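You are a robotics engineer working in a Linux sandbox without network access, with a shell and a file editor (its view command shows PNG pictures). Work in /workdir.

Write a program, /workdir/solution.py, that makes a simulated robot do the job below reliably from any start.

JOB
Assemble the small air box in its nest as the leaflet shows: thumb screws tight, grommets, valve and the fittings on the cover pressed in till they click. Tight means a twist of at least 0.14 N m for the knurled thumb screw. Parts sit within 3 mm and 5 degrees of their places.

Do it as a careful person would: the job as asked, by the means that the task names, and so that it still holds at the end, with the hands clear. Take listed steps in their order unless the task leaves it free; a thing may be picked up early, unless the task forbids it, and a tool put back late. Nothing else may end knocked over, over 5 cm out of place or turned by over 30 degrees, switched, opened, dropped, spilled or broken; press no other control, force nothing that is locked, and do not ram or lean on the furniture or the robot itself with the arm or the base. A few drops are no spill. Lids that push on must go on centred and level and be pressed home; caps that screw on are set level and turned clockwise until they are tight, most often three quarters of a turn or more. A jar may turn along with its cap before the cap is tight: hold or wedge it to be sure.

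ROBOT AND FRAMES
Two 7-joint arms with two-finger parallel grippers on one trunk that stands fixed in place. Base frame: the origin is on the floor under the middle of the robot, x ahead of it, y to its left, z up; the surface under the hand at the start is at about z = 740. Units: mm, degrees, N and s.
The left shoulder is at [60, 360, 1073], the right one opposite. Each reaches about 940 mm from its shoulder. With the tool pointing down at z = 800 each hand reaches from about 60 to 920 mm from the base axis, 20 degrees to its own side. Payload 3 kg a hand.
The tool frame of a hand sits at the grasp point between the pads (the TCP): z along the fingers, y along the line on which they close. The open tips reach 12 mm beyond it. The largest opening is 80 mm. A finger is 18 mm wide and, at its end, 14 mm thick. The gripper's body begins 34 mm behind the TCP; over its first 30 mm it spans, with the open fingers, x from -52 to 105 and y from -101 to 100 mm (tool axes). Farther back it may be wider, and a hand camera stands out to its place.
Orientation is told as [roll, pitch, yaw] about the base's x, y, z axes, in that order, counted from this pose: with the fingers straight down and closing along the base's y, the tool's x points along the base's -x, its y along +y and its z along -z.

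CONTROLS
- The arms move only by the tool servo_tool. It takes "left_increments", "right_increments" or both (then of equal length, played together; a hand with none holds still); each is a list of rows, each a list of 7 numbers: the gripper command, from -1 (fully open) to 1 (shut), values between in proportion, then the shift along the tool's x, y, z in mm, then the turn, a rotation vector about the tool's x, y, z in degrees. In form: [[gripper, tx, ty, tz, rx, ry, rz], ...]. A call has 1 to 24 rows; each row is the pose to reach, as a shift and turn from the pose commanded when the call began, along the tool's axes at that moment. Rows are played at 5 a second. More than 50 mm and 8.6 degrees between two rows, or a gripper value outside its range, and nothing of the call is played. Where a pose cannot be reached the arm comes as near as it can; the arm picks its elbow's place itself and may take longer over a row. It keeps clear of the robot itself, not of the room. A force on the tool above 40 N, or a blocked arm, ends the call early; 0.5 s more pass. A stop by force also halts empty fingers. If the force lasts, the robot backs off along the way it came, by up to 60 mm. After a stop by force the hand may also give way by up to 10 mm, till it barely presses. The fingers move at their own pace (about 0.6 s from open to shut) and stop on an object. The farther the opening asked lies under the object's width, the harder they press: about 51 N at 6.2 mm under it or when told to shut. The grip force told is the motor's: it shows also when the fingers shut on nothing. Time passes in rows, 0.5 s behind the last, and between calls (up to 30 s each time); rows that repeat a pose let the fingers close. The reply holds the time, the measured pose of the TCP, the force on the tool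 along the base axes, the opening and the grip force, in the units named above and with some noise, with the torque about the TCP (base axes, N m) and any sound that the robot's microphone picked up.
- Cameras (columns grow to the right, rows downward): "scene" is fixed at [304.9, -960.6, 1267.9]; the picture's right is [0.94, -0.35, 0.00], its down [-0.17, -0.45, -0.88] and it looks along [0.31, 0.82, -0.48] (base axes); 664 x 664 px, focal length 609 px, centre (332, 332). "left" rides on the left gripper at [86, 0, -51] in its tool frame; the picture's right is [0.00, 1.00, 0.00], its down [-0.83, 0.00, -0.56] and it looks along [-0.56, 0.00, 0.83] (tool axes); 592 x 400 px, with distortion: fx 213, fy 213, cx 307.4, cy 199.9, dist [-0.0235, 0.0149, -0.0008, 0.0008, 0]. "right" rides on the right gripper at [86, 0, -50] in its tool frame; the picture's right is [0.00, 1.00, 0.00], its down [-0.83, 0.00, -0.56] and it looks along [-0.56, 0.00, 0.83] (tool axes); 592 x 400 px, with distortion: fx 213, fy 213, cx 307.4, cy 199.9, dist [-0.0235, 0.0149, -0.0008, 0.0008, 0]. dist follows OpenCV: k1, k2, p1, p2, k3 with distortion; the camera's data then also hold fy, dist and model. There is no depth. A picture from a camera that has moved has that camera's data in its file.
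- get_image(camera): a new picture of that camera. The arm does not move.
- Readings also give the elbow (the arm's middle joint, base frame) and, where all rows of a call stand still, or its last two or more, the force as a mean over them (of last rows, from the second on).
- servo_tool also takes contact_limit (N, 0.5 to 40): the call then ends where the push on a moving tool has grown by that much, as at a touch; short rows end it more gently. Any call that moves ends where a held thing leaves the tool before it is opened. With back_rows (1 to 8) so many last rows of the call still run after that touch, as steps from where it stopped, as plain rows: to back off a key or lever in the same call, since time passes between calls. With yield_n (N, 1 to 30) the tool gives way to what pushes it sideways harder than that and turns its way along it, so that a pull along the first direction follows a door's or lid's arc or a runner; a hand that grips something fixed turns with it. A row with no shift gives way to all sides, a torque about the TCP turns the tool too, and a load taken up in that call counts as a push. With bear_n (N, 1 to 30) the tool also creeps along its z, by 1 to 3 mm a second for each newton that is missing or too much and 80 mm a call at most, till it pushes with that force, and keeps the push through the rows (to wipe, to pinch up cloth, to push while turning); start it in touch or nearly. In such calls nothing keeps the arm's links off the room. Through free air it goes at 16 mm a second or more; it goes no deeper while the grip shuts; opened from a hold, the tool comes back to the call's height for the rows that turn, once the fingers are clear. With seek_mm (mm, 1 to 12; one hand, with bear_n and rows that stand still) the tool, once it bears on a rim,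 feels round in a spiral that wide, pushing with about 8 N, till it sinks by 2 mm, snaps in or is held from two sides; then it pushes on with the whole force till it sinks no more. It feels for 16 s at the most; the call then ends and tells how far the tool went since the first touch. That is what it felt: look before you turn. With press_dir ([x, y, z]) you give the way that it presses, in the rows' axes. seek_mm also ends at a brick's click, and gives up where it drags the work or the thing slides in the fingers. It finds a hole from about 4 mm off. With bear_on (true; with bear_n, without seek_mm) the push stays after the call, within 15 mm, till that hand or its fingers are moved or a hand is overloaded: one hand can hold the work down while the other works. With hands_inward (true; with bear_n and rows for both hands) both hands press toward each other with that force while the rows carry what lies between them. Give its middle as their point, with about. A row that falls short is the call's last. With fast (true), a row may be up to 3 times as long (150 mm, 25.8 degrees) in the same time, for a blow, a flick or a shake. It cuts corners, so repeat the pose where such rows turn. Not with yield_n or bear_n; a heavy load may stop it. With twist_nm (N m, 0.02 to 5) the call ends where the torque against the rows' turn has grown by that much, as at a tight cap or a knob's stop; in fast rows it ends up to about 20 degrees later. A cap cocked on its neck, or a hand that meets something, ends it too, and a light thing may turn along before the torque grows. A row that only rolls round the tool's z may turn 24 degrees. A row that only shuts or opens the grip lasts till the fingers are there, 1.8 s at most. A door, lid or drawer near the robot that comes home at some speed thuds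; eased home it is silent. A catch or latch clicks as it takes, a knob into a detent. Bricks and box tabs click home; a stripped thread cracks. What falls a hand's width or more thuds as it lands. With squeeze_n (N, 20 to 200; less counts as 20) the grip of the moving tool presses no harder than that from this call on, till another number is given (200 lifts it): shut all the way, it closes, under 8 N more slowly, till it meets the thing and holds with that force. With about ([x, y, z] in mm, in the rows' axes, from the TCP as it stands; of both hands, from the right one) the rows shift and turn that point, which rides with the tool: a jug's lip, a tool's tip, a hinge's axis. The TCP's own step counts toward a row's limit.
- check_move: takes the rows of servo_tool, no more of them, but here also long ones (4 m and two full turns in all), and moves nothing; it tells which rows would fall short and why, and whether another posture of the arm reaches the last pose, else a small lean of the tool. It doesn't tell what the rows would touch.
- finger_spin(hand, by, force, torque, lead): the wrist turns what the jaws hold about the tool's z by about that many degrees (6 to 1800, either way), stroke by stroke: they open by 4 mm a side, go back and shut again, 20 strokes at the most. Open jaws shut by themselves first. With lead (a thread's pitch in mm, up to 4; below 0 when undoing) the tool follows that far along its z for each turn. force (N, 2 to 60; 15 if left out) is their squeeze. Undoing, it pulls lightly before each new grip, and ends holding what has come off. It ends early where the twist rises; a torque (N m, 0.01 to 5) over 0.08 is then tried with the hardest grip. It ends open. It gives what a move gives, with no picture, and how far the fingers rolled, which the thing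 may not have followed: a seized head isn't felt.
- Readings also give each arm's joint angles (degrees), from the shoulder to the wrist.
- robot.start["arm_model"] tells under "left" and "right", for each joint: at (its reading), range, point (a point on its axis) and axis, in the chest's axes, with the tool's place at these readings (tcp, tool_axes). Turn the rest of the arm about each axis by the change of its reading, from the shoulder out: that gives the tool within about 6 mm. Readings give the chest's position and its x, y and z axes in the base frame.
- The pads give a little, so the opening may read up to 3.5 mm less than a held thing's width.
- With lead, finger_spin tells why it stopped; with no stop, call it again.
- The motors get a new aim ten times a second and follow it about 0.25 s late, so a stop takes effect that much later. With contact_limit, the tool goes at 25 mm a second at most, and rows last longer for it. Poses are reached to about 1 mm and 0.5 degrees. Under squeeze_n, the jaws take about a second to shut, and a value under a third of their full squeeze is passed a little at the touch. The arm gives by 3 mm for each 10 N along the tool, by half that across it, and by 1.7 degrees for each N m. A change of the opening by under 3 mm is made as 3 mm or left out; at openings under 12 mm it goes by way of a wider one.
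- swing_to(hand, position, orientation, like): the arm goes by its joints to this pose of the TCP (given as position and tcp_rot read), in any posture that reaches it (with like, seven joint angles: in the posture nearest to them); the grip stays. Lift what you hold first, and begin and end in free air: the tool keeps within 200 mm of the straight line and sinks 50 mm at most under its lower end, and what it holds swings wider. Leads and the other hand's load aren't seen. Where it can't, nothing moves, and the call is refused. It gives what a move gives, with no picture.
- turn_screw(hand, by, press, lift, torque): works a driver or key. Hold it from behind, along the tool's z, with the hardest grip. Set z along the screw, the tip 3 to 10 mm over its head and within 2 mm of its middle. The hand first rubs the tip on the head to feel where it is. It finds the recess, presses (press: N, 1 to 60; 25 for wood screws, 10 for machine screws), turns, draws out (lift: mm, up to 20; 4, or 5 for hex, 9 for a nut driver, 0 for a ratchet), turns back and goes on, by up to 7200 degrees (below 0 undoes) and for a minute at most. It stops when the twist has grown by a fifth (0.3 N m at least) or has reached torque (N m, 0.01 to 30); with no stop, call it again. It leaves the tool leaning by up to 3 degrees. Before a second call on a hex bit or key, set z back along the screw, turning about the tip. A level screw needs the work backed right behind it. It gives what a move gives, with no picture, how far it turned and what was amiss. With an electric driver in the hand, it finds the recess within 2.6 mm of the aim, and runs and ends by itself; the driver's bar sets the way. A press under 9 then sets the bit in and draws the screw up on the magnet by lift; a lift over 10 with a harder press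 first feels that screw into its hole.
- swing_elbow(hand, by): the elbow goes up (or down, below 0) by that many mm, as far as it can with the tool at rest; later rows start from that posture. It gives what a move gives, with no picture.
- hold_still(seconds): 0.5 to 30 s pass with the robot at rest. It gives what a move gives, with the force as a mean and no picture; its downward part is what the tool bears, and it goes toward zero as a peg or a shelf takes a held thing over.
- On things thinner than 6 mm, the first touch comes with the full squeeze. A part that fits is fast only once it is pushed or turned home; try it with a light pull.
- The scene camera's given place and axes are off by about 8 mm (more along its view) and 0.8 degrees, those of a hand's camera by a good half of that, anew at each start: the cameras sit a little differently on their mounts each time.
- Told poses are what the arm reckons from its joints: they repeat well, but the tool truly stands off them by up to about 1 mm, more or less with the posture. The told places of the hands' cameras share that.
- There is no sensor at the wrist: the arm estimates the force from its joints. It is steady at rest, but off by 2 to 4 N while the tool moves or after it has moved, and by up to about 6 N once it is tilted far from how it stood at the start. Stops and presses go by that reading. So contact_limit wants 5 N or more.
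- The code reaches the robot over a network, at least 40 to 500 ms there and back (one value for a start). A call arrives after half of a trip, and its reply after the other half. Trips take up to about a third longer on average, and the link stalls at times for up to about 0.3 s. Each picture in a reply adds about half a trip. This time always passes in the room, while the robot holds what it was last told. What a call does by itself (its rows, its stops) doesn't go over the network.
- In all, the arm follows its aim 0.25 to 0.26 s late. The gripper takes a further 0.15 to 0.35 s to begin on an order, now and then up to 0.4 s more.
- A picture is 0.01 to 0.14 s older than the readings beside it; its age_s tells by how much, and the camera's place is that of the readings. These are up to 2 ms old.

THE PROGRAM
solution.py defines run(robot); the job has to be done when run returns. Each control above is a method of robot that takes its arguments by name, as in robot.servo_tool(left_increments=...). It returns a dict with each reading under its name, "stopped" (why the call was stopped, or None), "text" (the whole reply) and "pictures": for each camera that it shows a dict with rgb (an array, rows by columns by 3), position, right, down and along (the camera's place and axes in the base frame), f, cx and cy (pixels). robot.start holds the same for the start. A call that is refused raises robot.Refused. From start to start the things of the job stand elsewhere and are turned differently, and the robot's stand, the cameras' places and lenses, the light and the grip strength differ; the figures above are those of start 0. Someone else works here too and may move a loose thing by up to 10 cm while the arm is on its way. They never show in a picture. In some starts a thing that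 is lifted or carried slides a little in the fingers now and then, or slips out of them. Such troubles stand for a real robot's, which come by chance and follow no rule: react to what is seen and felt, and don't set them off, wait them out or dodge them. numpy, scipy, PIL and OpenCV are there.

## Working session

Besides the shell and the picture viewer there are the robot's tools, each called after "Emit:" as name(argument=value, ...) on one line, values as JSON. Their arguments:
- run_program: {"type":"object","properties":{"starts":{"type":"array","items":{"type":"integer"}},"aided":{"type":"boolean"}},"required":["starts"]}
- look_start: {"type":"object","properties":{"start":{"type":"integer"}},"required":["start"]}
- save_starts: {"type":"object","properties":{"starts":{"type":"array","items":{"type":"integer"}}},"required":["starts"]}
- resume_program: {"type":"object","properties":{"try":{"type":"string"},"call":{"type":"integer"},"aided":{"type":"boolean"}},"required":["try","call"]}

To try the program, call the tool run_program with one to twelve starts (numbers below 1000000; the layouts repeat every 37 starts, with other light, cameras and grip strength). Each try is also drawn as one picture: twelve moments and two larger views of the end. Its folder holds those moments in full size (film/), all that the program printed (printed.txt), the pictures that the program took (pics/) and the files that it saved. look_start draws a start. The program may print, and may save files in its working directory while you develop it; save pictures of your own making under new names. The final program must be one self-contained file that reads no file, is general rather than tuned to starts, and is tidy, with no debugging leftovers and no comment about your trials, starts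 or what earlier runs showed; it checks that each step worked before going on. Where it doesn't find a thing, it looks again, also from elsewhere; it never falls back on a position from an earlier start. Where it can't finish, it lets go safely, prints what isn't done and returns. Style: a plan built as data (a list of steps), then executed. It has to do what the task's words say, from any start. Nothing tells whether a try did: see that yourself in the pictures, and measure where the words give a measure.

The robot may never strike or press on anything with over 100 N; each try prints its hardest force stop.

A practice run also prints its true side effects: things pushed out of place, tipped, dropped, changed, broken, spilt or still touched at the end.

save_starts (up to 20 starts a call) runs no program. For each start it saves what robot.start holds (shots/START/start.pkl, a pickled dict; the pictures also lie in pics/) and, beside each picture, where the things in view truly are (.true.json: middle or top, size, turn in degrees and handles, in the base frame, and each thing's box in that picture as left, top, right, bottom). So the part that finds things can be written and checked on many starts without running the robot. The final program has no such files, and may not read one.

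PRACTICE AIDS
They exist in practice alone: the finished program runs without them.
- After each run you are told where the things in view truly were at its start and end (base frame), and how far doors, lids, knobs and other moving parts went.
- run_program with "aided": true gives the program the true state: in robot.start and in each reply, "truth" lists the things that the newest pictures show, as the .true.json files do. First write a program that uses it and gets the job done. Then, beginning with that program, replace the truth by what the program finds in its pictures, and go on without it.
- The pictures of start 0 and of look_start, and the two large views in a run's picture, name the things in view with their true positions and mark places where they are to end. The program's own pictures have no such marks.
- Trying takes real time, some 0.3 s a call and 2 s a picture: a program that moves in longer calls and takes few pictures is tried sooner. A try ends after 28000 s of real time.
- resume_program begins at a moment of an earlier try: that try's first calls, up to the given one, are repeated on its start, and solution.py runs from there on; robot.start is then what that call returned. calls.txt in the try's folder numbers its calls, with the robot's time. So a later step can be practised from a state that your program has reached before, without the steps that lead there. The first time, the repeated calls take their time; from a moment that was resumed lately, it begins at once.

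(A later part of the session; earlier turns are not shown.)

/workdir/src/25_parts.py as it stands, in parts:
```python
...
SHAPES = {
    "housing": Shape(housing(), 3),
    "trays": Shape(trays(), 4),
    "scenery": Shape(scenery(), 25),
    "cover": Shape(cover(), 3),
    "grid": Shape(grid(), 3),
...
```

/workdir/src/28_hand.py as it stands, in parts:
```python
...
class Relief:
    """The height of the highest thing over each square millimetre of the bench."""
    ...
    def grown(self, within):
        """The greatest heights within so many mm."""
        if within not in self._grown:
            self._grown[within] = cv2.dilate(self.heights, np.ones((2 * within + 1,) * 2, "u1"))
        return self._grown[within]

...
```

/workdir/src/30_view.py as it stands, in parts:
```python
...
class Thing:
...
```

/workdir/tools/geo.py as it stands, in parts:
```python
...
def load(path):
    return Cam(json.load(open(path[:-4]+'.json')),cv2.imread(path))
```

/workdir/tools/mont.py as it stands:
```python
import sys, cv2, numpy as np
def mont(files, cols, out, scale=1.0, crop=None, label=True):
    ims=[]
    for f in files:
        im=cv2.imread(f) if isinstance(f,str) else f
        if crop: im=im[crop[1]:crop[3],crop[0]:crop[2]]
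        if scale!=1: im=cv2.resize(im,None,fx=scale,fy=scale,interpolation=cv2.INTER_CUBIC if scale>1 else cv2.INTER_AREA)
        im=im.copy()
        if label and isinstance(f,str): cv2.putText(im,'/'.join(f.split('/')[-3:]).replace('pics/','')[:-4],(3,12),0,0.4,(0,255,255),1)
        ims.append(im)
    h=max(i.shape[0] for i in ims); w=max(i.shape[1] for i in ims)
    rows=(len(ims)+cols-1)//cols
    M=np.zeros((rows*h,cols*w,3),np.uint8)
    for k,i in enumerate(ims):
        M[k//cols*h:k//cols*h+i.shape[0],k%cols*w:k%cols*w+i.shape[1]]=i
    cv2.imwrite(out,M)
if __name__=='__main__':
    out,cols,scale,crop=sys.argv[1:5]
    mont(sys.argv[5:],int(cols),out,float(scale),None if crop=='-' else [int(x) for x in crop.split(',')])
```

```bash
cd /workdir && cat src/60_plan.py; cat mk.sh; cat tools/plan.py; cat tools/dev.py
```

```text
# ------------------------------------------------------------ planning grasps

@dataclass(frozen=True)
class Grip:
    """Two faces of a part: their middle, the part's axis that joins them, their distance and half their length."""
    middle: tuple
    axis: str
    width: float
    half: float
    price: float = 0.0


@dataclass(frozen=True)
class Handling:
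    """How a kind of part is gripped and set down."""
    grips: tuple
    symmetry: int = 24      # how many turns about its axis look alike
    rests: tuple = (0, 90)  # the tilts at which it may be set down on the table
    squeeze: float = 30
    soft: bool = False
    large: bool = False


def waist(z0, z1, width, price=0.0):
    return Grip((0, 0, (z0 + z1) / 2), "y", width, (z1 - z0) / 2, price)


def ends(height, half):
    return Grip((0, 0, height / 2), "z", height, half, 0.8)


HANDLING = {
    "grommet": Handling((waist(10.1, 18, 21.6), waist(0, 10, 13, 0.8), ends(18, 6)), soft=True),
    "bush": Handling((waist(17.1, 25, 13.4), waist(2, 14, 7.2, 0.8), ends(25, 3.5)), rests=(80,)),
    "valve": Handling((waist(8, 18, 15.5), waist(0, 8, 9.2, 0.8), ends(18, 4.5)), soft=True),
    "baffle": Handling((Grip((0, 0, 17.8), "x", 11.5, 4.2), *(Grip((0, s * 32, 16), "x", 2.5, 5, 1.5) for s in SIGNS)), 2, (0,)),
    "grid": Handling((waist(1, 9, 10.7), *(Grip((s * 42, 0, 5), "y", 10.7, 4, 1.5) for s in SIGNS)), 2, (0,), 40, large=True),
    "filter": Handling((waist(23.5, 36, 10.5),), 2, (0,), 40, large=True),
    "cover": Handling((Grip((*TUBE, 48), "x", 44, 9),), 1, (0,), 50, large=True),
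    "screw": Handling((waist(32.6, 43, 21.3), waist(16.5, 27, 11, 0.8), ends(43, 2.4)), rests=(75,), squeeze=40),
    "bung": Handling((waist(11, 21, 15.7), waist(0, 7, 10.5, 0.8), ends(21, 5))),
    "elbow": Handling((waist(13, 27, 15.7), Grip((9, 0, 21.9), "x", 33.7, 5), ends(30.5, 5)), 1, (90,), 40),
    "sensor": Handling((waist(11.1, 24.1, 18.1), Grip((7, 0, 18.8), "x", 40, 4.3), ends(24.1, 4.3)), 1, (90,), 40),
    "straightener": Handling((waist(14, 26, 11.9), waist(0, 13.5, 39.2, 0.8)), rests=(0,)),
    "cap": Handling((waist(12.8, 26.2, 41.3), waist(2, 12, 55.1, 1.5)), rests=(0,)),
}
OPENINGS = ((14, 0), (8, 0.4), (4.5, 1.5))      # how much wider than the part the jaws may open, and at what price

# Turns of the hand off its grasp (about the tool's axes), with prices.
SQUARE = [((0, 0, 0), 0)]
LEANING = SQUARE + [((0, s * 8, 0), 0.6) for s in SIGNS]        # a part that is set down so falls upright by itself
ASKEW = [((x, 0, z), (x * x + z * z) / 200) for x in (0, -11, 11, -22, 22) for z in (0, -12, 12, -24, 24)]


@functools.cache
def grasps_of(kind):
    """The ways to grip a part: tool poses in its frame, widths, and prices for how poorly the pads lie on it."""
    handling, found = HANDLING[kind], []
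    for grip in handling.grips:
        closing, boxes = {"x": turn(Z, 90), "y": np.eye(3), "z": turn(X, 90)}[grip.axis], finger_boxes(grip.width + 1)
        skin = SHAPES[kind].skin - grip.middle
        skin = skin[(abs(skin @ closing[:, 1]) > grip.width / 2) & (np.linalg.norm(skin, axis=1) < 65)]
        leans = np.arange(-180, 180, 15 if grip.price else 7.5)
        leans = leans[abs(leans) < (5 if grip.axis == "z" and handling.symmetry > 2 else 25 if handling.large else 181)]
        flips = (0, 180) if handling.symmetry == 1 or grip.axis == "z" else (0,)
        for flip, lean, x, z in itertools.product(flips, leans, (0, -2.5, 2.5, -5, 5), (5.5, 7.5, 9.5, 11.5)):
            R = closing @ turn(Z, flip) @ turn(Y, lean) @ DOWN
            line = np.linspace(-grip.half, grip.half, 21)[:, None] * (closing[:, 2] @ R) + (x, 0, z)
            on_pad = np.mean((abs(line[:, 0]) < 9) & (line[:, 2] < TIP))
            points = (skin @ R + (x, 0, z))[:, None]
            if on_pad * grip.half > 1.6 and not np.all((points > boxes[:, 0] - 0.3) & (points < boxes[:, 1] + 0.3), -1).any():
                found.append((frame(grip.middle - R @ (x, 0, z), R), grip.width,
                              grip.price + 3 * (1 - on_pad) ** 2 + 0.2 * (x / 5) ** 2 + 0.02 * z))
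    return tuple(map(np.array, zip(*found)))


@dataclass(eq=False)
class Site:
    """Where a part is, or is to go, and for each arm and grasp the price, pose and opening with which it is held there."""
    thing: Thing
    prices: np.ndarray
    tools: np.ndarray
    openings: np.ndarray


def site(thing, arms, relief, sore=(), slack=SQUARE):
    """Works out a site. Tool poses near the sore ones cost more."""
    (grasps, widths, _), symmetry, pose = grasps_of(thing.kind), HANDLING[thing.kind].symmetry, thing.pose
    if symmetry > 2:
        level = (Y if abs(tilt(pose) - 90) > 82 else np.cross(Z, pose[:3, 2])) @ pose[:3, :3]
        pose = pose @ flat(0, 0, 0, np.degrees(np.arctan2(-level[0], level[1])))
    held = (pose @ frame(R=turn(Z, np.arange(symmetry) * 360 / symmetry)))[:, None] @ grasps
    k, held, relief = np.nonzero(held[..., 2, 2] < 0)[1], held[held[..., 2, 2] < 0], relief.near(thing.middle, [thing])
    found = Site(thing, np.full((len(arms), len(grasps)), np.inf), np.zeros((len(arms), len(grasps), 4, 4)),
                 np.zeros((len(arms), len(grasps))))
    for off, price in slack:
        tools = held @ nudged(np.eye(4), np.r_[0, 0, 0, off], 8 * Z)
        lean, roll = angle(tools[:, :3, 2], -Z), abs(angle(tools[:, :3, 1], Z) - 90)
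        i = np.flatnonzero((lean < 84) & (roll < 40))
        i = i[relief.spare(tools[i], BODY[::11], 0) > 0]
        reach = np.array([arm.chain.solve(tools[i])[1] for arm in arms])
        i, reach = i[reach.max(0) > 0], reach[:, reach.max(0) > 0]
        tools, fingers, openings = tools[i], np.full(len(i), np.inf), np.zeros(len(i))
        body = price + 0.6 * (lean[i] / 45) ** 2 + (roll[i] / 22) ** 2 + relief.crowding(tools, BODY, BODY_GRADES)
        for width, (wider, extra) in itertools.product(set(widths), OPENINGS):
            j, opening = np.flatnonzero((widths[k[i]] == width) & (body < np.inf) & (fingers > extra)), max(width + wider, 12)
            tried = extra + relief.crowding(tools[j], finger_points(opening), FINGER_GRADES)
            j, tried = j[tried < fingers[j]], tried[tried < fingers[j]]
            fingers[j], openings[j] = tried, opening
        for tool in sore:
            body += 3 * np.all(abs(tools - tool)[:, :3] < (0.3, 0.3, 0.3, 20), (1, 2))
        for a, room in enumerate(reach):
            prices = np.where(room > 0, body + fingers + 1.5 * (1 - room / 15).clip(0) ** 2, np.inf)
            j = np.argsort(prices)
            j = j[np.unique(k[i][j], return_index=True)[1]]
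            j = j[prices[j] < found.prices[a, k[i][j]]]
            found.prices[a, k[i][j]], found.tools[a, k[i][j]], found.openings[a, k[i][j]] = prices[j], tools[j], openings[j]
    return found


@dataclass(eq=False)
class Move:
    """A part carried from one site to another with one grasp."""
    start: Site
    end: Site

    def __post_init__(self):
        prices = self.start.prices + self.end.prices + grasps_of(self.start.thing.kind)[2]
        self.choice = np.unravel_index(np.argmin(prices), prices.shape)
        self.price, self.width = prices[self.choice], grasps_of(self.start.thing.kind)[1][self.choice[1]]
        self.take, self.give = self.start.tools[self.choice], self.end.tools[self.choice]


def free_spots(kind, arms, relief, box, count=3):
    """Places on the table with much room around them, in easy reach of both arms if there are such."""
    points = lattice(box, [TABLE], 20).reshape(-1, 3).astype(float)
    room = np.sum([relief.at(points, within) == TABLE for within in range(20, 141, 20)], 0) * 20.0
    reach = np.array([arm.chain.solve(frame(points + 20 * Z, DOWN))[1] for arm in arms]).clip(-20, 20)
    worth = np.where(room > SHAPES[kind].radius + 10, room + 2 * reach.sum(0), -np.inf)
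    for _ in range(count):
        if worth.max() > -np.inf:
            yield points[np.argmax(worth)]
            worth[np.linalg.norm(points - points[np.argmax(worth)], axis=1) < 110] = -np.inf


def resting(kind, spot):
    """The poses in which a part may be set down on a spot."""
    shape, handling = SHAPES[kind], HANDLING[kind]
    for lean in handling.rests:
        yaws = [0] if handling.symmetry > 2 and not lean else range(0, 360, 30)
        for yaw, side in itertools.product(yaws, SIGNS[:1 + (handling.symmetry == 1 and lean > 0)]):
            R = turn(Z, yaw) @ turn(X, side * lean)
            yield Thing(kind, shape, frame(spot - R @ shape.middle * (1, 1, 0) - Z * np.min(shape.skin @ R[2]), R))


def cheapest_way(starts, ends, stops=(), toll=2.0):
    """The cheapest chain of moves from one of the starts to one of the ends, by way of stops at a toll each."""
    def price(way):
        return sum(move.price + toll for move in way)

    ways, found = {start: [] for start in starts}, []
    for _ in range(3):
        found += [way + [Move(here, end)] for here, way in ways.items() for end in ends]
        ways = {stop: min((way + [Move(here, stop)] for here, way in ways.items()), key=price) for stop in stops}
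    return min((way for way in found if price(way) < np.inf), key=price, default=None)
#!/bin/bash
cat src/[1-8]*.py exp/x.py > solution.py; cat >> solution.py
import sys; sys.path.insert(0,'/workdir/tools')
from dev import *
from types import SimpleNamespace as NS
SEATS=[('grommet',[flat(*a,17) for a in EARS],3),('bush',[flat(*a,18.5) for a in EARS],7),('valve',[flat(*VALVE_BOSS,12)],1),('baffle',[flat(-18,0,11)],1),('grid',[flat(0,0,33.7)],1),('filter',[flat(0,0,44)],1),('cover',[flat(0,0,63.1)],1),
('screw',[flat(*a,62.5) for a in LUGS],1),('bung',[flat(*BUNG_BOSS,87.1)],2),('elbow',[flat(*ELBOW_BOSS,87.1,180)],2),('sensor',[flat(*SENSOR_BOSS,88.2,-90)],2),('straightener',[flat(*TUBE,107)],2),('cap',[flat(*TUBE,111.2)],2)]
def desc(T):
    R=T[:3,:3]; l=angle(R[:,2],-Z); return f"{'u' if R[2,0]>0 else 'd'}{l:.0f}"+(f"r{abs(angle(R[:,1],Z)-90):.0f}" if abs(R[2,1])>.1 else '')
for s in map(int,sys.argv[1:]):
    W=[Thing(k,SHAPES[k],T,1) for k,T in pickle.load(open(f'v/large{s}.pkl','rb'))[1]]; W.append(Thing('scenery',SHAPES['scenery'],W[0].pose)); W+=[Thing(k,SHAPES[k],T,sc) for k,T,sc in pickle.load(open(f'v/small{s}.pkl','rb'))]
    st=pickle.load(open(survey_path(s)[:-9]+'start.pkl','rb')); arms=[NS(chain=Chain(st,side)) for side in('left','right')]; H=W[0].pose; t0=time.process_time(); out=[]; done=[]
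    for kind,seats,loose in SEATS:
        seats=list(seats)
        while seats:
            parts=[t for t in W if t.kind==kind and t not in done]
            if not parts: out.append('none '+kind); break
            relief=Relief(W); starts=[site(t,arms,relief) for t in parts]; ends=[site(Thing(kind,SHAPES[kind],shifted(H@T,loose*Z)),arms,relief) for T in seats]
            way=cheapest_way(starts,ends)
            if not way or way[0].price>5:
                stops=[site(t,arms,relief,slack=LEANING) for spot in free_spots(kind,arms,relief,(H[0,3]-260,H[0,3]+100,H[1,3]-450,H[1,3]+450),2) for t in resting(kind,spot)]
                way=cheapest_way(starts,ends,stops)
                if not way or way[0].price>6: starts=[site(t,arms,relief,slack=ASKEW) for t in parts]; way=cheapest_way(starts,ends,stops); out.append('*')
            if not way: out.append(f'FAIL {kind} {place(inverse(H),parts[0].middle).round()} t{tilt(parts[0].pose):.0f} {[np.isfinite(x.prices).sum() for x in starts+ends]}'); W.remove(parts[0]); seats.pop(); continue
            t=way[0].start.thing
            if len(way)>2 or max(m.price for m in way)>5.5: out.append(f'{kind[:4]} {place(inverse(H),t.middle).round()} t{tilt(t.pose):.0f}:'+'>'.join(f'w{m.width:.0f}{desc(m.take)}-{desc(m.give)}({m.price:.1f})' for m in way))
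            t.pose=H@seats.pop(ends.index(way[-1].end)); done.append(t)
    print(s,'%.0fs'%(time.process_time()-t0),' | '.join(out),flush=True)
import sys,pickle,glob,time,re; sys.path.insert(0,'/workdir/tools')
from mont import mont
for _f in sorted(glob.glob('/workdir/src/[1-8]*.py')): exec(compile(open(_f).read(),_f,'exec'))
np.set_printoptions(precision=2,suppress=True,linewidth=170)
def load_views(path,mounts=None):
    mounts=mounts or {'left':np.eye(4),'right':np.eye(4)}; out=[]
    for d in pickle.load(open(path,'rb')):
        v=View(d,mounts[d['side']],frame(d['p'],d['Rt']),d['w']); v.tag=d['tag']; v.side=d['side']; v.raw=d; out.append(v)
    return out,mounts
def overlay(view,things,others=(),focus=None,size=300,pad=1.35,gain=1.0,s=None):
    t=focus or things[0]; uv=view.project(t.skin); uv=uv.clip([0,0],view.rgb.shape[1::-1]); c=(uv.min(0)+uv.max(0))/2; h=max(np.ptp(uv,axis=0).max()/2*pad,12)
    if s: c=np.array(view.rgb.shape[1::-1])/2; k=s; sz=(int(2*c[0]*s),int(2*c[1]*s))
    else: k=size/2/h; sz=(size,size)
    M=np.array([[k,0,sz[0]/2-k*c[0]],[0,k,sz[1]/2-k*c[1]]])
    im=cv2.warpAffine((255*(view.rgb[...,::-1]/255.)**(1/gain)).astype('u1'),M,sz,flags=cv2.INTER_CUBIC)
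    for t in things:
        i,w=seen_edges(t,view,[o for o in list(others)+list(things) if o is not t])
        for p in view.project(place(t.pose,t.shape.points[i]))@M[:,:2].T+M[:,2]:
            cv2.circle(im,tuple(np.round(p*8).astype(int)),7,(255,0,255) if t.kind in('elbow',) else (0,255,0),-1,cv2.LINE_AA,3)
    return im
def near_views(t,views,k=8,dmax=260):
    l=[(np.linalg.norm(v.eye-t.middle),n) for n,v in enumerate(views) if v.shows(t.skin[::7]).mean()>(0.8 if t.shape.radius<45 else 0.4)]
    return [views[n] for d,n in sorted(l)[:k] if d<dmax]
class D:
    def __init__(s,d): s.__dict__.update(d)
def refine(models,reaches=(4,3,3,2,2,1.5,1.5),mounts=(),pr=1.0,quiet=False):
    """models: list of (make,P,fixed,step,[(thing,views,stiff,others)]). Optimises dimensions, poses and (optionally) mounts."""
    from scipy.spatial import cKDTree
    for reach in reaches:
        prior=[]; blocks=[]
        for make,P,fixed,step,inst in models:
            keys=[k for k in P if k not in fixed]
            raw=lambda P:np.vstack([p.edges(step) for p in make(D(P)) if p.drawn])
            sh=Shape(make(D(P)),step); r0=raw(P); idx=cKDTree(r0[:,:12]).query(np.c_[sh.points,sh.tangents,sh.face1,sh.face2])[1]; dP=[]
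            for k in keys:
                for e in (1e-5,-1e-5):
                    r=raw({**P,k:P[k]+e})
                    if len(r)==len(r0): break
                dP.append((r[idx,:3]-r0[idx,:3])/e if len(r)==len(r0) else 0*sh.points)
            dP=np.stack(dP,-1) if keys else np.zeros((len(idx),3,0))
            k0=len(prior); prior+=[pr]*len(keys); ii=[]
            for t,vs,s,o in inst: t.shape=sh; ii.append(len(prior)); prior+=list(s)
            blocks.append((keys,dP,k0,ii))
        m0=len(prior); prior+=([.5]*3+[20.]*3)*len(mounts); prior=np.array(prior); rows=[]
        for (make,P,fixed,step,inst),(keys,dP,k0,ii) in zip(models,blocks):
            for (t,vs,_,oth),n in zip(inst,ii):
                for v in vs:
                    i,w=seen_edges(t,v,oth)
                    if len(i)<6: continue
                    pts,sl,off,st=match_edges(t,v,i,reach); J=np.zeros((len(i),len(prior)),'f4'); J[:,n:n+6]=motion_rows(pts,sl,t.middle)
                    J[:,k0:k0+len(keys)]=np.einsum('ni,nik->nk',sl@t.pose[:3,:3],dP[i])
                    for j,m in enumerate(mounts):
                        if v.mount is m: J[:,m0+6*j:m0+6*j+6]=-motion_rows(place(inverse(v.pose),pts),sl@v.pose[:3,:3],0)
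                    rows.append((J,off,w*st))
        J,off,w=map(np.concatenate,zip(*rows)); x=robust_solve(J,off,w,max(.7*reach,1),prior)
        for (make,P,fixed,step,inst),(keys,dP,k0,ii) in zip(models,blocks):
            for (t,_,_,_),n in zip(inst,ii): t.pose=nudged(t.pose,x[n:n+6],t.middle)
            for k,d in zip(keys,x[k0:]): P[k]+=d
        for j,m in enumerate(mounts): m[:]=m@nudged(np.eye(4),x[m0+6*j:m0+6*j+6],np.zeros(3))
    for make,P,fixed,step,inst in models:
        sh=Shape(make(D(P)),step)
        for t,vs,s,o in inst: t.shape=sh; t.score=fit(t,vs,o,(1.5,),s).score
        if quiet: continue
        print(inst[0][0].kind,' '.join(f'{k}={v:.1f}' for k,v in P.items()))
        for t,_,_,_ in inst: print('   ',t.pose[:3,3],'mid',t.middle,'yaw %.1f tilt %.1f score %.2f'%(heading(t.pose),tilt(t.pose),t.score))
    for m in mounts: print('mount',m[:3,3],rotvec(m[:3,:3]))
    print('median off %.2f'%np.median(abs(off[w>0.3])))
def mk(kind,make,P,pose,step=1.5): return Thing(kind,Shape(make(D(P)),step),pose)
def survey_path(s):
    return sorted(p[:-9]+'views.pkl' for p in glob.glob(f'/workdir/runs/*_start{s}/start.pkl'))[0]
def truth_of(V):
    out=[]
    for v in V:
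        t=v.raw.get('truth') or []; t=t['things'] if isinstance(t,dict) else t
        for x in t:
            if not any(o['name']==x['name'] and np.linalg.norm(np.subtract(o['centre'],x['centre']))<4 for o in out): out.append(x)
    return out
def mosaic(V,z=740,s=0.6,box=(250,1080,-720,720)):
    xs=np.arange(box[1],box[0],-1/s); ys=np.arange(box[3],box[2],-1/s); P=np.stack([*np.meshgrid(xs,ys,indexing='ij'),np.full((len(xs),len(ys)),z)],-1)
    im=np.zeros(P.shape,'u1'); best=np.full(P.shape[:2],1e9)
    for v in V:
        uv=v.project(P).astype('f4'); d=np.where((cv2.remap(v.free,uv,None,0)>0)&((P-v.eye)@v.pose[:3,2]>20),np.linalg.norm(P-v.eye,axis=-1),1e9); m=d<best; best[m]=d[m]; im[m]=cv2.remap(v.rgb,uv,None,1)[m][:,::-1]
    return im
def survey(s):
    M,W=pickle.load(open(f'/workdir/v/large{s}.pkl','rb')); V,M=load_views(survey_path(s),M)
    return V,M,[Thing(k,SHAPES[k],T,1) for k,T in W]
```

```bash
cd /workdir; cat exp/x.py; cat exp/survey.py; cat tools/small.py tools/large.py tools/all.sh tools/show.py tools/case.py
```

```text
import pickle
np.set_printoptions(precision=1,suppress=True,linewidth=170)
PICS=[]
def extra(r): return {k:v for k,v in r.items() if not k.startswith(('left_','right_','chest','left joints','right joints','stops so far','stopped in')) and k not in('text','t','pictures','truth') and v is not None}
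def say(a,tag): print(f'{tag}: t={a.reply["t"]:.0f} p',a.pose[:3,3],'F',a.force,'w',a.opening,'gf',a.reply[a.side+'_finger_force'],extra(a.reply),flush=True)
def pic(a,tag=''):
    d=dict(a.robot.get_image(camera=a.side)['pictures'][a.side]); v=View(d,a.mount,a.pose,a.opening); d.update(p=a.pose[:3,3],Rt=a.pose[:3,:3],q=a.joints,w=a.opening,side=a.side,tag=tag); PICS.append(d); pickle.dump(PICS,open('views.pkl','wb')); return v
def tool(p,yaw=0,lean=0): return frame(p,turn(Z,yaw)@turn(Y,lean)@DOWN)
def up(T,h): return shifted(T,h*Z)
def arms(robot):
    robot.start={**pickle.load(open('/workdir/shots/0/start.pkl','rb')),**robot.start}
    L,R=Arm(robot,'left'),Arm(robot,'right')
    M=pickle.load(open('/workdir/v/m2.pkl','rb'))[0]; L.mount[:]=M['left']; R.mount[:]=M['right']; return L,R
def over(a,T,h=920,opening=None):
    p=a.pose.copy(); p[2,3]=max(p[2,3],h); q=T.copy(); q[2,3]=max(q[2,3],h)
    print('room',a.chain.solve(T[None])[1]) if a.chain.solve(T[None])[1][0]<8 else 0
    a.play(between(a.pose,p)+a.chain.sweep(p,a.joints[6],q)+between(q,T,30)+[T],opening); a.settle(T)
def pick(a,T,w,force=30):
    over(a,up(T,30),opening=w+14); a.move(T,speed=60); a.settle(T); a.jaws(w-3.5 if w in(21.6,15.5) else 0,squeeze_n=force); say(a,'grip'); a.move(up(T,30),speed=80)
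H=flat(609.8,-49.55,740,-90)
def hp(at,z): return place(H,[*at,z])
def press(a,p,yaw,n=30):
    T=tool(p+12*Z,yaw); a.move(up(a.pose,25)); a.move(up(T,max(8,a.pose[2,3]-T[2,3])),0); a.move(up(T,8)); a.settle(up(T,8))
    a.play([a.pose]*8,bear_n=6); say(a,'touch')
    a.play([a.pose]*10,bear_n=n); say(a,'press'); a.move(up(a.pose,25))

def house(a,v,kind='housing',T=H):
    h=fit(Thing(kind,SHAPES[kind],T),[v],stiff=LEVEL); print(kind,h.pose[:3,3],'yaw %.2f'%heading(h.pose),'%.2f'%h.score); return h.pose
def held(a,v,kind,T):
    h=fit(Thing(kind,SHAPES[kind],T),[v]); print('held',kind,h.pose[:3,3]-T[:3,3],rotvec(h.pose[:3,:3]@T[:3,:3].T),'%.2f'%h.score); return h.pose
def camera_at(p,yaw,lean):
    R=turn(Z,yaw)@turn(Y,lean)@DOWN; return frame(np.array(p,float)-R@[86,0,-50],R)
def stations(s):
    out=[camera_at((x,s*y,945),0,15 if x<700 else 0) for k,y in enumerate((560,400,240,80)) for x in (370,490,610,720)[::1 if k%2==0 else -1]]
    for yaw in((60,-30,-120,-200) if s>0 else (-60,30,120,200)):
        d=turn(Z,yaw)@X; out.append(camera_at(np.array([585,-50,950])-60*d,yaw,10))
    return out
def run(robot):
    L,R=Arm(robot,'left'),Arm(robot,'right'); out=[]
    park=lambda a,s:a.play(a.chain.sweep(a.pose,a.joints[6],tool((380,s*520,1000))),80)
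    park(L,1)
    for a,s in((R,-1),(L,1)):
        for T in stations(s):
            ok=a.play(a.chain.sweep(a.pose,a.joints[6],T)+[T],80)
            if not ok: say(a,'short')
            r=robot.get_image(camera=a.side); d=dict(r['pictures'][a.side]); d.update(p=a.pose[:3,3],Rt=a.pose[:3,:3],q=a.joints,w=a.opening,side=a.side,tag='',truth=r.get('truth')); out.append(d)
        park(a,s)
    pickle.dump(out,open('views.pkl','wb')); pickle.dump({k:v for k,v in robot.start.items() if k!='pictures'},open('start.pkl','wb'))
import sys; sys.path.insert(0,'/workdir/tools')
from dev import *
by=pickle.load(open('v/truth_all.pkl','rb'))
KIND={'water baffle':'baffle','brass bush':'bush','flow straightener':'straightener','mounting grommet':'grommet','knurled thumb screw':'screw','drain valve':'valve','blanking bung':'bung','air temperature sensor':'sensor','breather elbow':'elbow'}
WANT={**{k:1 for k in SMALL},'grommet':3,'bush':3,'screw':4}
np.set_printoptions(precision=0)
for s in map(int,sys.argv[1:]):
    V,M,W=survey(s); W.append(Thing('scenery',SHAPES['scenery'],W[0].pose)); t0=time.process_time(); DEBUG.clear()
    H=W[0].pose[:3,3]; F=find_small(WANT,V,W,(H[0]-300,H[0]+400,H[1]-600,H[1]+520)); out=[]; ok=set()
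    for n,k in KIND.items():
        for s2,t in by[n]:
            if s2!=s: continue
            c=[f for f in F if f.kind==k]; f=min(c,key=lambda f:np.linalg.norm(f.middle-t['centre']),default=None)
            d=np.linalg.norm(f.middle-t['centre']) if f else 99
            if d>8:
                cc=min([np.linalg.norm((c-t['centre'])[:2]) for kk,_,cs,_ in DEBUG if kk==k for c in cs],default=99); g=[g for kk,gs,_,_ in DEBUG if kk==k for g in gs if np.linalg.norm(g.middle-t['centre'])<20 and g.score]
                out.append(f"MISS {k}{t['centre']}t{t['tilt']} spot{cc:.0f}"+''.join(f' (cand d{np.linalg.norm(x.middle-t["centre"]):.0f} t{tilt(x.pose):.0f} e{x.edge:.2f} c{x.colour:.2f} s{x.shown:.2f})' for x in g))
            elif d>4 or abs(tilt(f.pose)-t['tilt'])>12: out.append(f"off {k}{t['centre']} d{d:.0f} t{tilt(f.pose):.0f}/{t['tilt']} {f.score:.2f}")
    for k in WANT:
        if sum(f.kind==k for f in F)<WANT[k]: out.append('short '+k)
    print(s,'%.0fs'%(time.process_time()-t0),'min %.2f'%min(f.score for f in F),[(k[:4],len(cs),round(t)) for k,_,cs,t in DEBUG if t>2],' | '.join(out),flush=True)
    pickle.dump([(t.kind,t.pose,t.score) for t in F],open(f'v/small{s}.pkl','wb'))
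    pickle.dump([(k,[(g.middle,tilt(g.pose),g.score,g.edge,g.colour,g.shown,g in F) for g in gs if g.score],cs,t) for k,gs,cs,t in DEBUG],open(f'v/dbg{s}.pkl','wb'))
import sys; sys.path.insert(0,'/workdir/tools')
from dev import *
by=pickle.load(open('v/truth_all.pkl','rb'))
NAME={'grid':'support grid','filter':'small filter element','cover':'small air box cover'}
for s in map(int,sys.argv[1:]):
    V,M=load_views(survey_path(s)); t0=time.process_time(); W=find_station(V)
    for k in NAME:
        t=find_large(k,V,W); W.append(fit(t,nearest_views(t,V),W,(2,1.5),LEVEL))
    print(s,'%.0fs'%(time.process_time()-t0),end=' '); np.set_printoptions(precision=1)
    for t in W:
        tr=[x for s2,x in by.get(NAME.get(t.kind),[]) if s2==s]
        if tr: print(t.kind[0],np.round(t.pose[:3,3]-[*tr[0]['centre'][:2],740],1),'%.1f %.2f'%((heading(t.pose)-tr[0]['yaw']+90)%180-90 if t.kind!='cover' else heading(t.pose)-tr[0]['yaw'],t.score),end='|')
        else: print(t.kind[0],np.round(t.pose[:3,3]-(W[0].pose[:3,3] if t is not W[0] else 0),1),'%.2f'%t.score,end='|')
    print(flush=True)
    pickle.dump((M,[(t.kind,t.pose) for t in W]),open(f'v/large{s}.pkl','wb'))
export OMP_NUM_THREADS=1 OPENBLAS_NUM_THREADS=1; cd /workdir; (python3 $1 $(seq 0 2 36) > /tmp/o1 2>&1 &  python3 $1 $(seq 1 2 36) >/tmp/o2 2>&1; wait); cat /tmp/o1 /tmp/o2 | sort -n -s | tr -s ' '
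from dev import *
# show.py run [cols scale crop]
V,_=load_views(glob.glob(f'runs/{sys.argv[1]}*/views.pkl')[0])
cols=int(sys.argv[2]) if len(sys.argv)>2 else 4; s=float(sys.argv[3]) if len(sys.argv)>3 else 2; c=[int(x) for x in (sys.argv[4] if len(sys.argv)>4 else '210,170,410,340').split(',')]
ims=[]
for v in V:
    im=cv2.resize((255*(v.rgb[c[1]:c[3],c[0]:c[2],::-1]/255.)**0.65).astype('u1'),None,fx=s,fy=s,interpolation=cv2.INTER_CUBIC); cv2.putText(im,v.tag,(3,14),0,0.5,(0,0,255),1); ims.append(im)
mont(ims,cols,'v/a.png')
import sys; sys.path.insert(0,'/workdir/tools')
from dev import *
ims=[]
for a in sys.argv[1:]:
    s,x,y=map(int,a.split(',')); V,M,W=survey(s); H=W[0].pose; F=[Thing(k,SHAPES[k],T,sc) for k,T,sc in pickle.load(open(f'v/small{s}.pkl','rb'))]
    p=place(H,(x,y,10)); t=min(F,key=lambda t:np.linalg.norm(t.middle-p)); print(s,t.kind,t.middle.round(),'axis',t.pose[:3,2],'H',H[:2,3].round())
    v=nearest_views(t,V,1,W)[0]; im=overlay(v,[t],W,size=300,pad=3.5,gain=1.3); cv2.putText(im,a,(2,12),0,0.45,(0,255,255),1); ims.append(im)
mont(ims,5,'v/b.png',1)
```

View /workdir/start0/pics/000_scene.png

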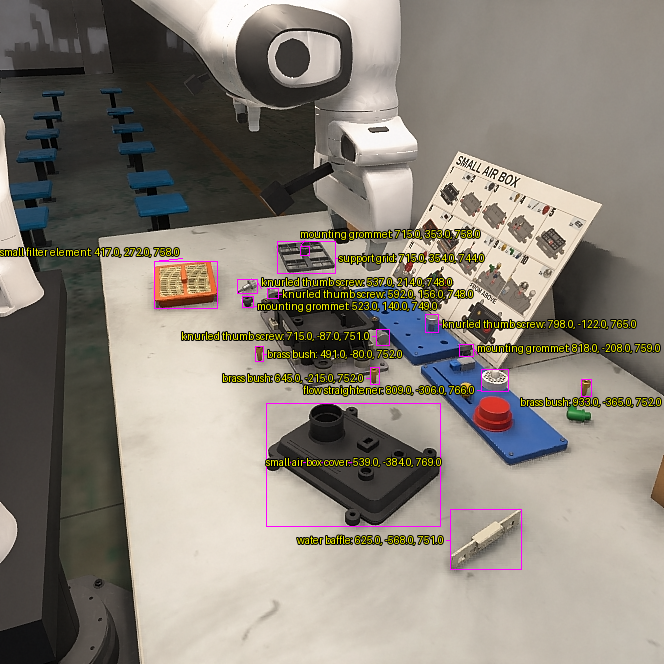

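```bash
cd /workdir && df -h /workdir | tail -1; du -sh runs; ls runs/014_start0/pics | head -4; head -30 runs/014_start0/calls.txt | cut -c1-200; python3 --version; export OMP_NUM_THREADS=1 OPENBLAS_NUM_THREADS=1; cat > /tmp/t.py <<'E'
import sys,time; t0=time.process_time(); sys.path.insert(0,'/workdir/tools')
from dev import *
import resource
print('import',time.process_time()-t0, resource.getrusage(0).ru_maxrss/1e3)
s=1
W=[Thing(k,SHAPES[k],T,1) for k,T in pickle.load(open(f'v/large{s}.pkl','rb'))[1]]; W.append(Thing('scenery',SHAPES['scenery'],W[0].pose)); W+=[Thing(k,SHAPES[k],T,sc) for k,T,sc in pickle.load(open(f'v/small{s}.pkl','rb'))]
for t in W:
    t0=time.process_time(); Relief([t]); print(t.kind,'%.0f ms'%(1e3*(time.process_time()-t0)),end='; ')
t0=time.process_time(); r=Relief(W); print('all',time.process_time()-t0); t0=time.process_time(); r.grown(25); print(time.process_time()-t0)
E
python3 /tmp/t.py
```

```text
/dev/vda        252G  3.5G   78G   5% /
1.9G	runs
225_right.json
225_right.png
233_right.json
233_right.png
1 2.0 s servo_tool
2 7.3 s servo_tool
3 8.4 s servo_tool
4 9.5 s servo_tool
5 11.0 s servo_tool
6 12.1 s servo_tool
7 13.2 s servo_tool
8 14.6 s servo_tool
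9 15.9 s servo_tool
10 16.1 s get_image
11 19.1 s servo_tool
12 20.2 s servo_tool
13 21.2 s servo_tool
14 21.4 s get_image
15 22.6 s servo_tool
16 23.7 s servo_tool
17 26.6 s servo_tool
18 29.3 s servo_tool
19 32.0 s servo_tool
20 34.2 s servo_tool
21 35.2 s servo_tool
22 35.4 s get_image
23 36.6 s servo_tool
24 37.7 s servo_tool
25 38.8 s servo_tool
26 39.9 s servo_tool
27 41.0 s servo_tool
28 43.2 s servo_tool
29 45.9 s servo_tool
30 47.0 s servo_tool
Python 3.13.15
import 1.013107379 111.352
housing 9 ms; trays 3 ms; grid 2 ms; filter 3 ms; cover 5 ms; scenery 4 ms; cap 2 ms; valve 1 ms; bung 1 ms; bush 1 ms; bush 1 ms; bush 1 ms; elbow 2 ms; straightener 1 ms; grommet 1 ms; grommet 1 ms; grommet 1 ms; screw 2 ms; screw 1 ms; screw 2 ms; screw 2 ms; baffle 0 ms; sensor 0 ms; all 0.030610029999999844
0.01072851000000008
```

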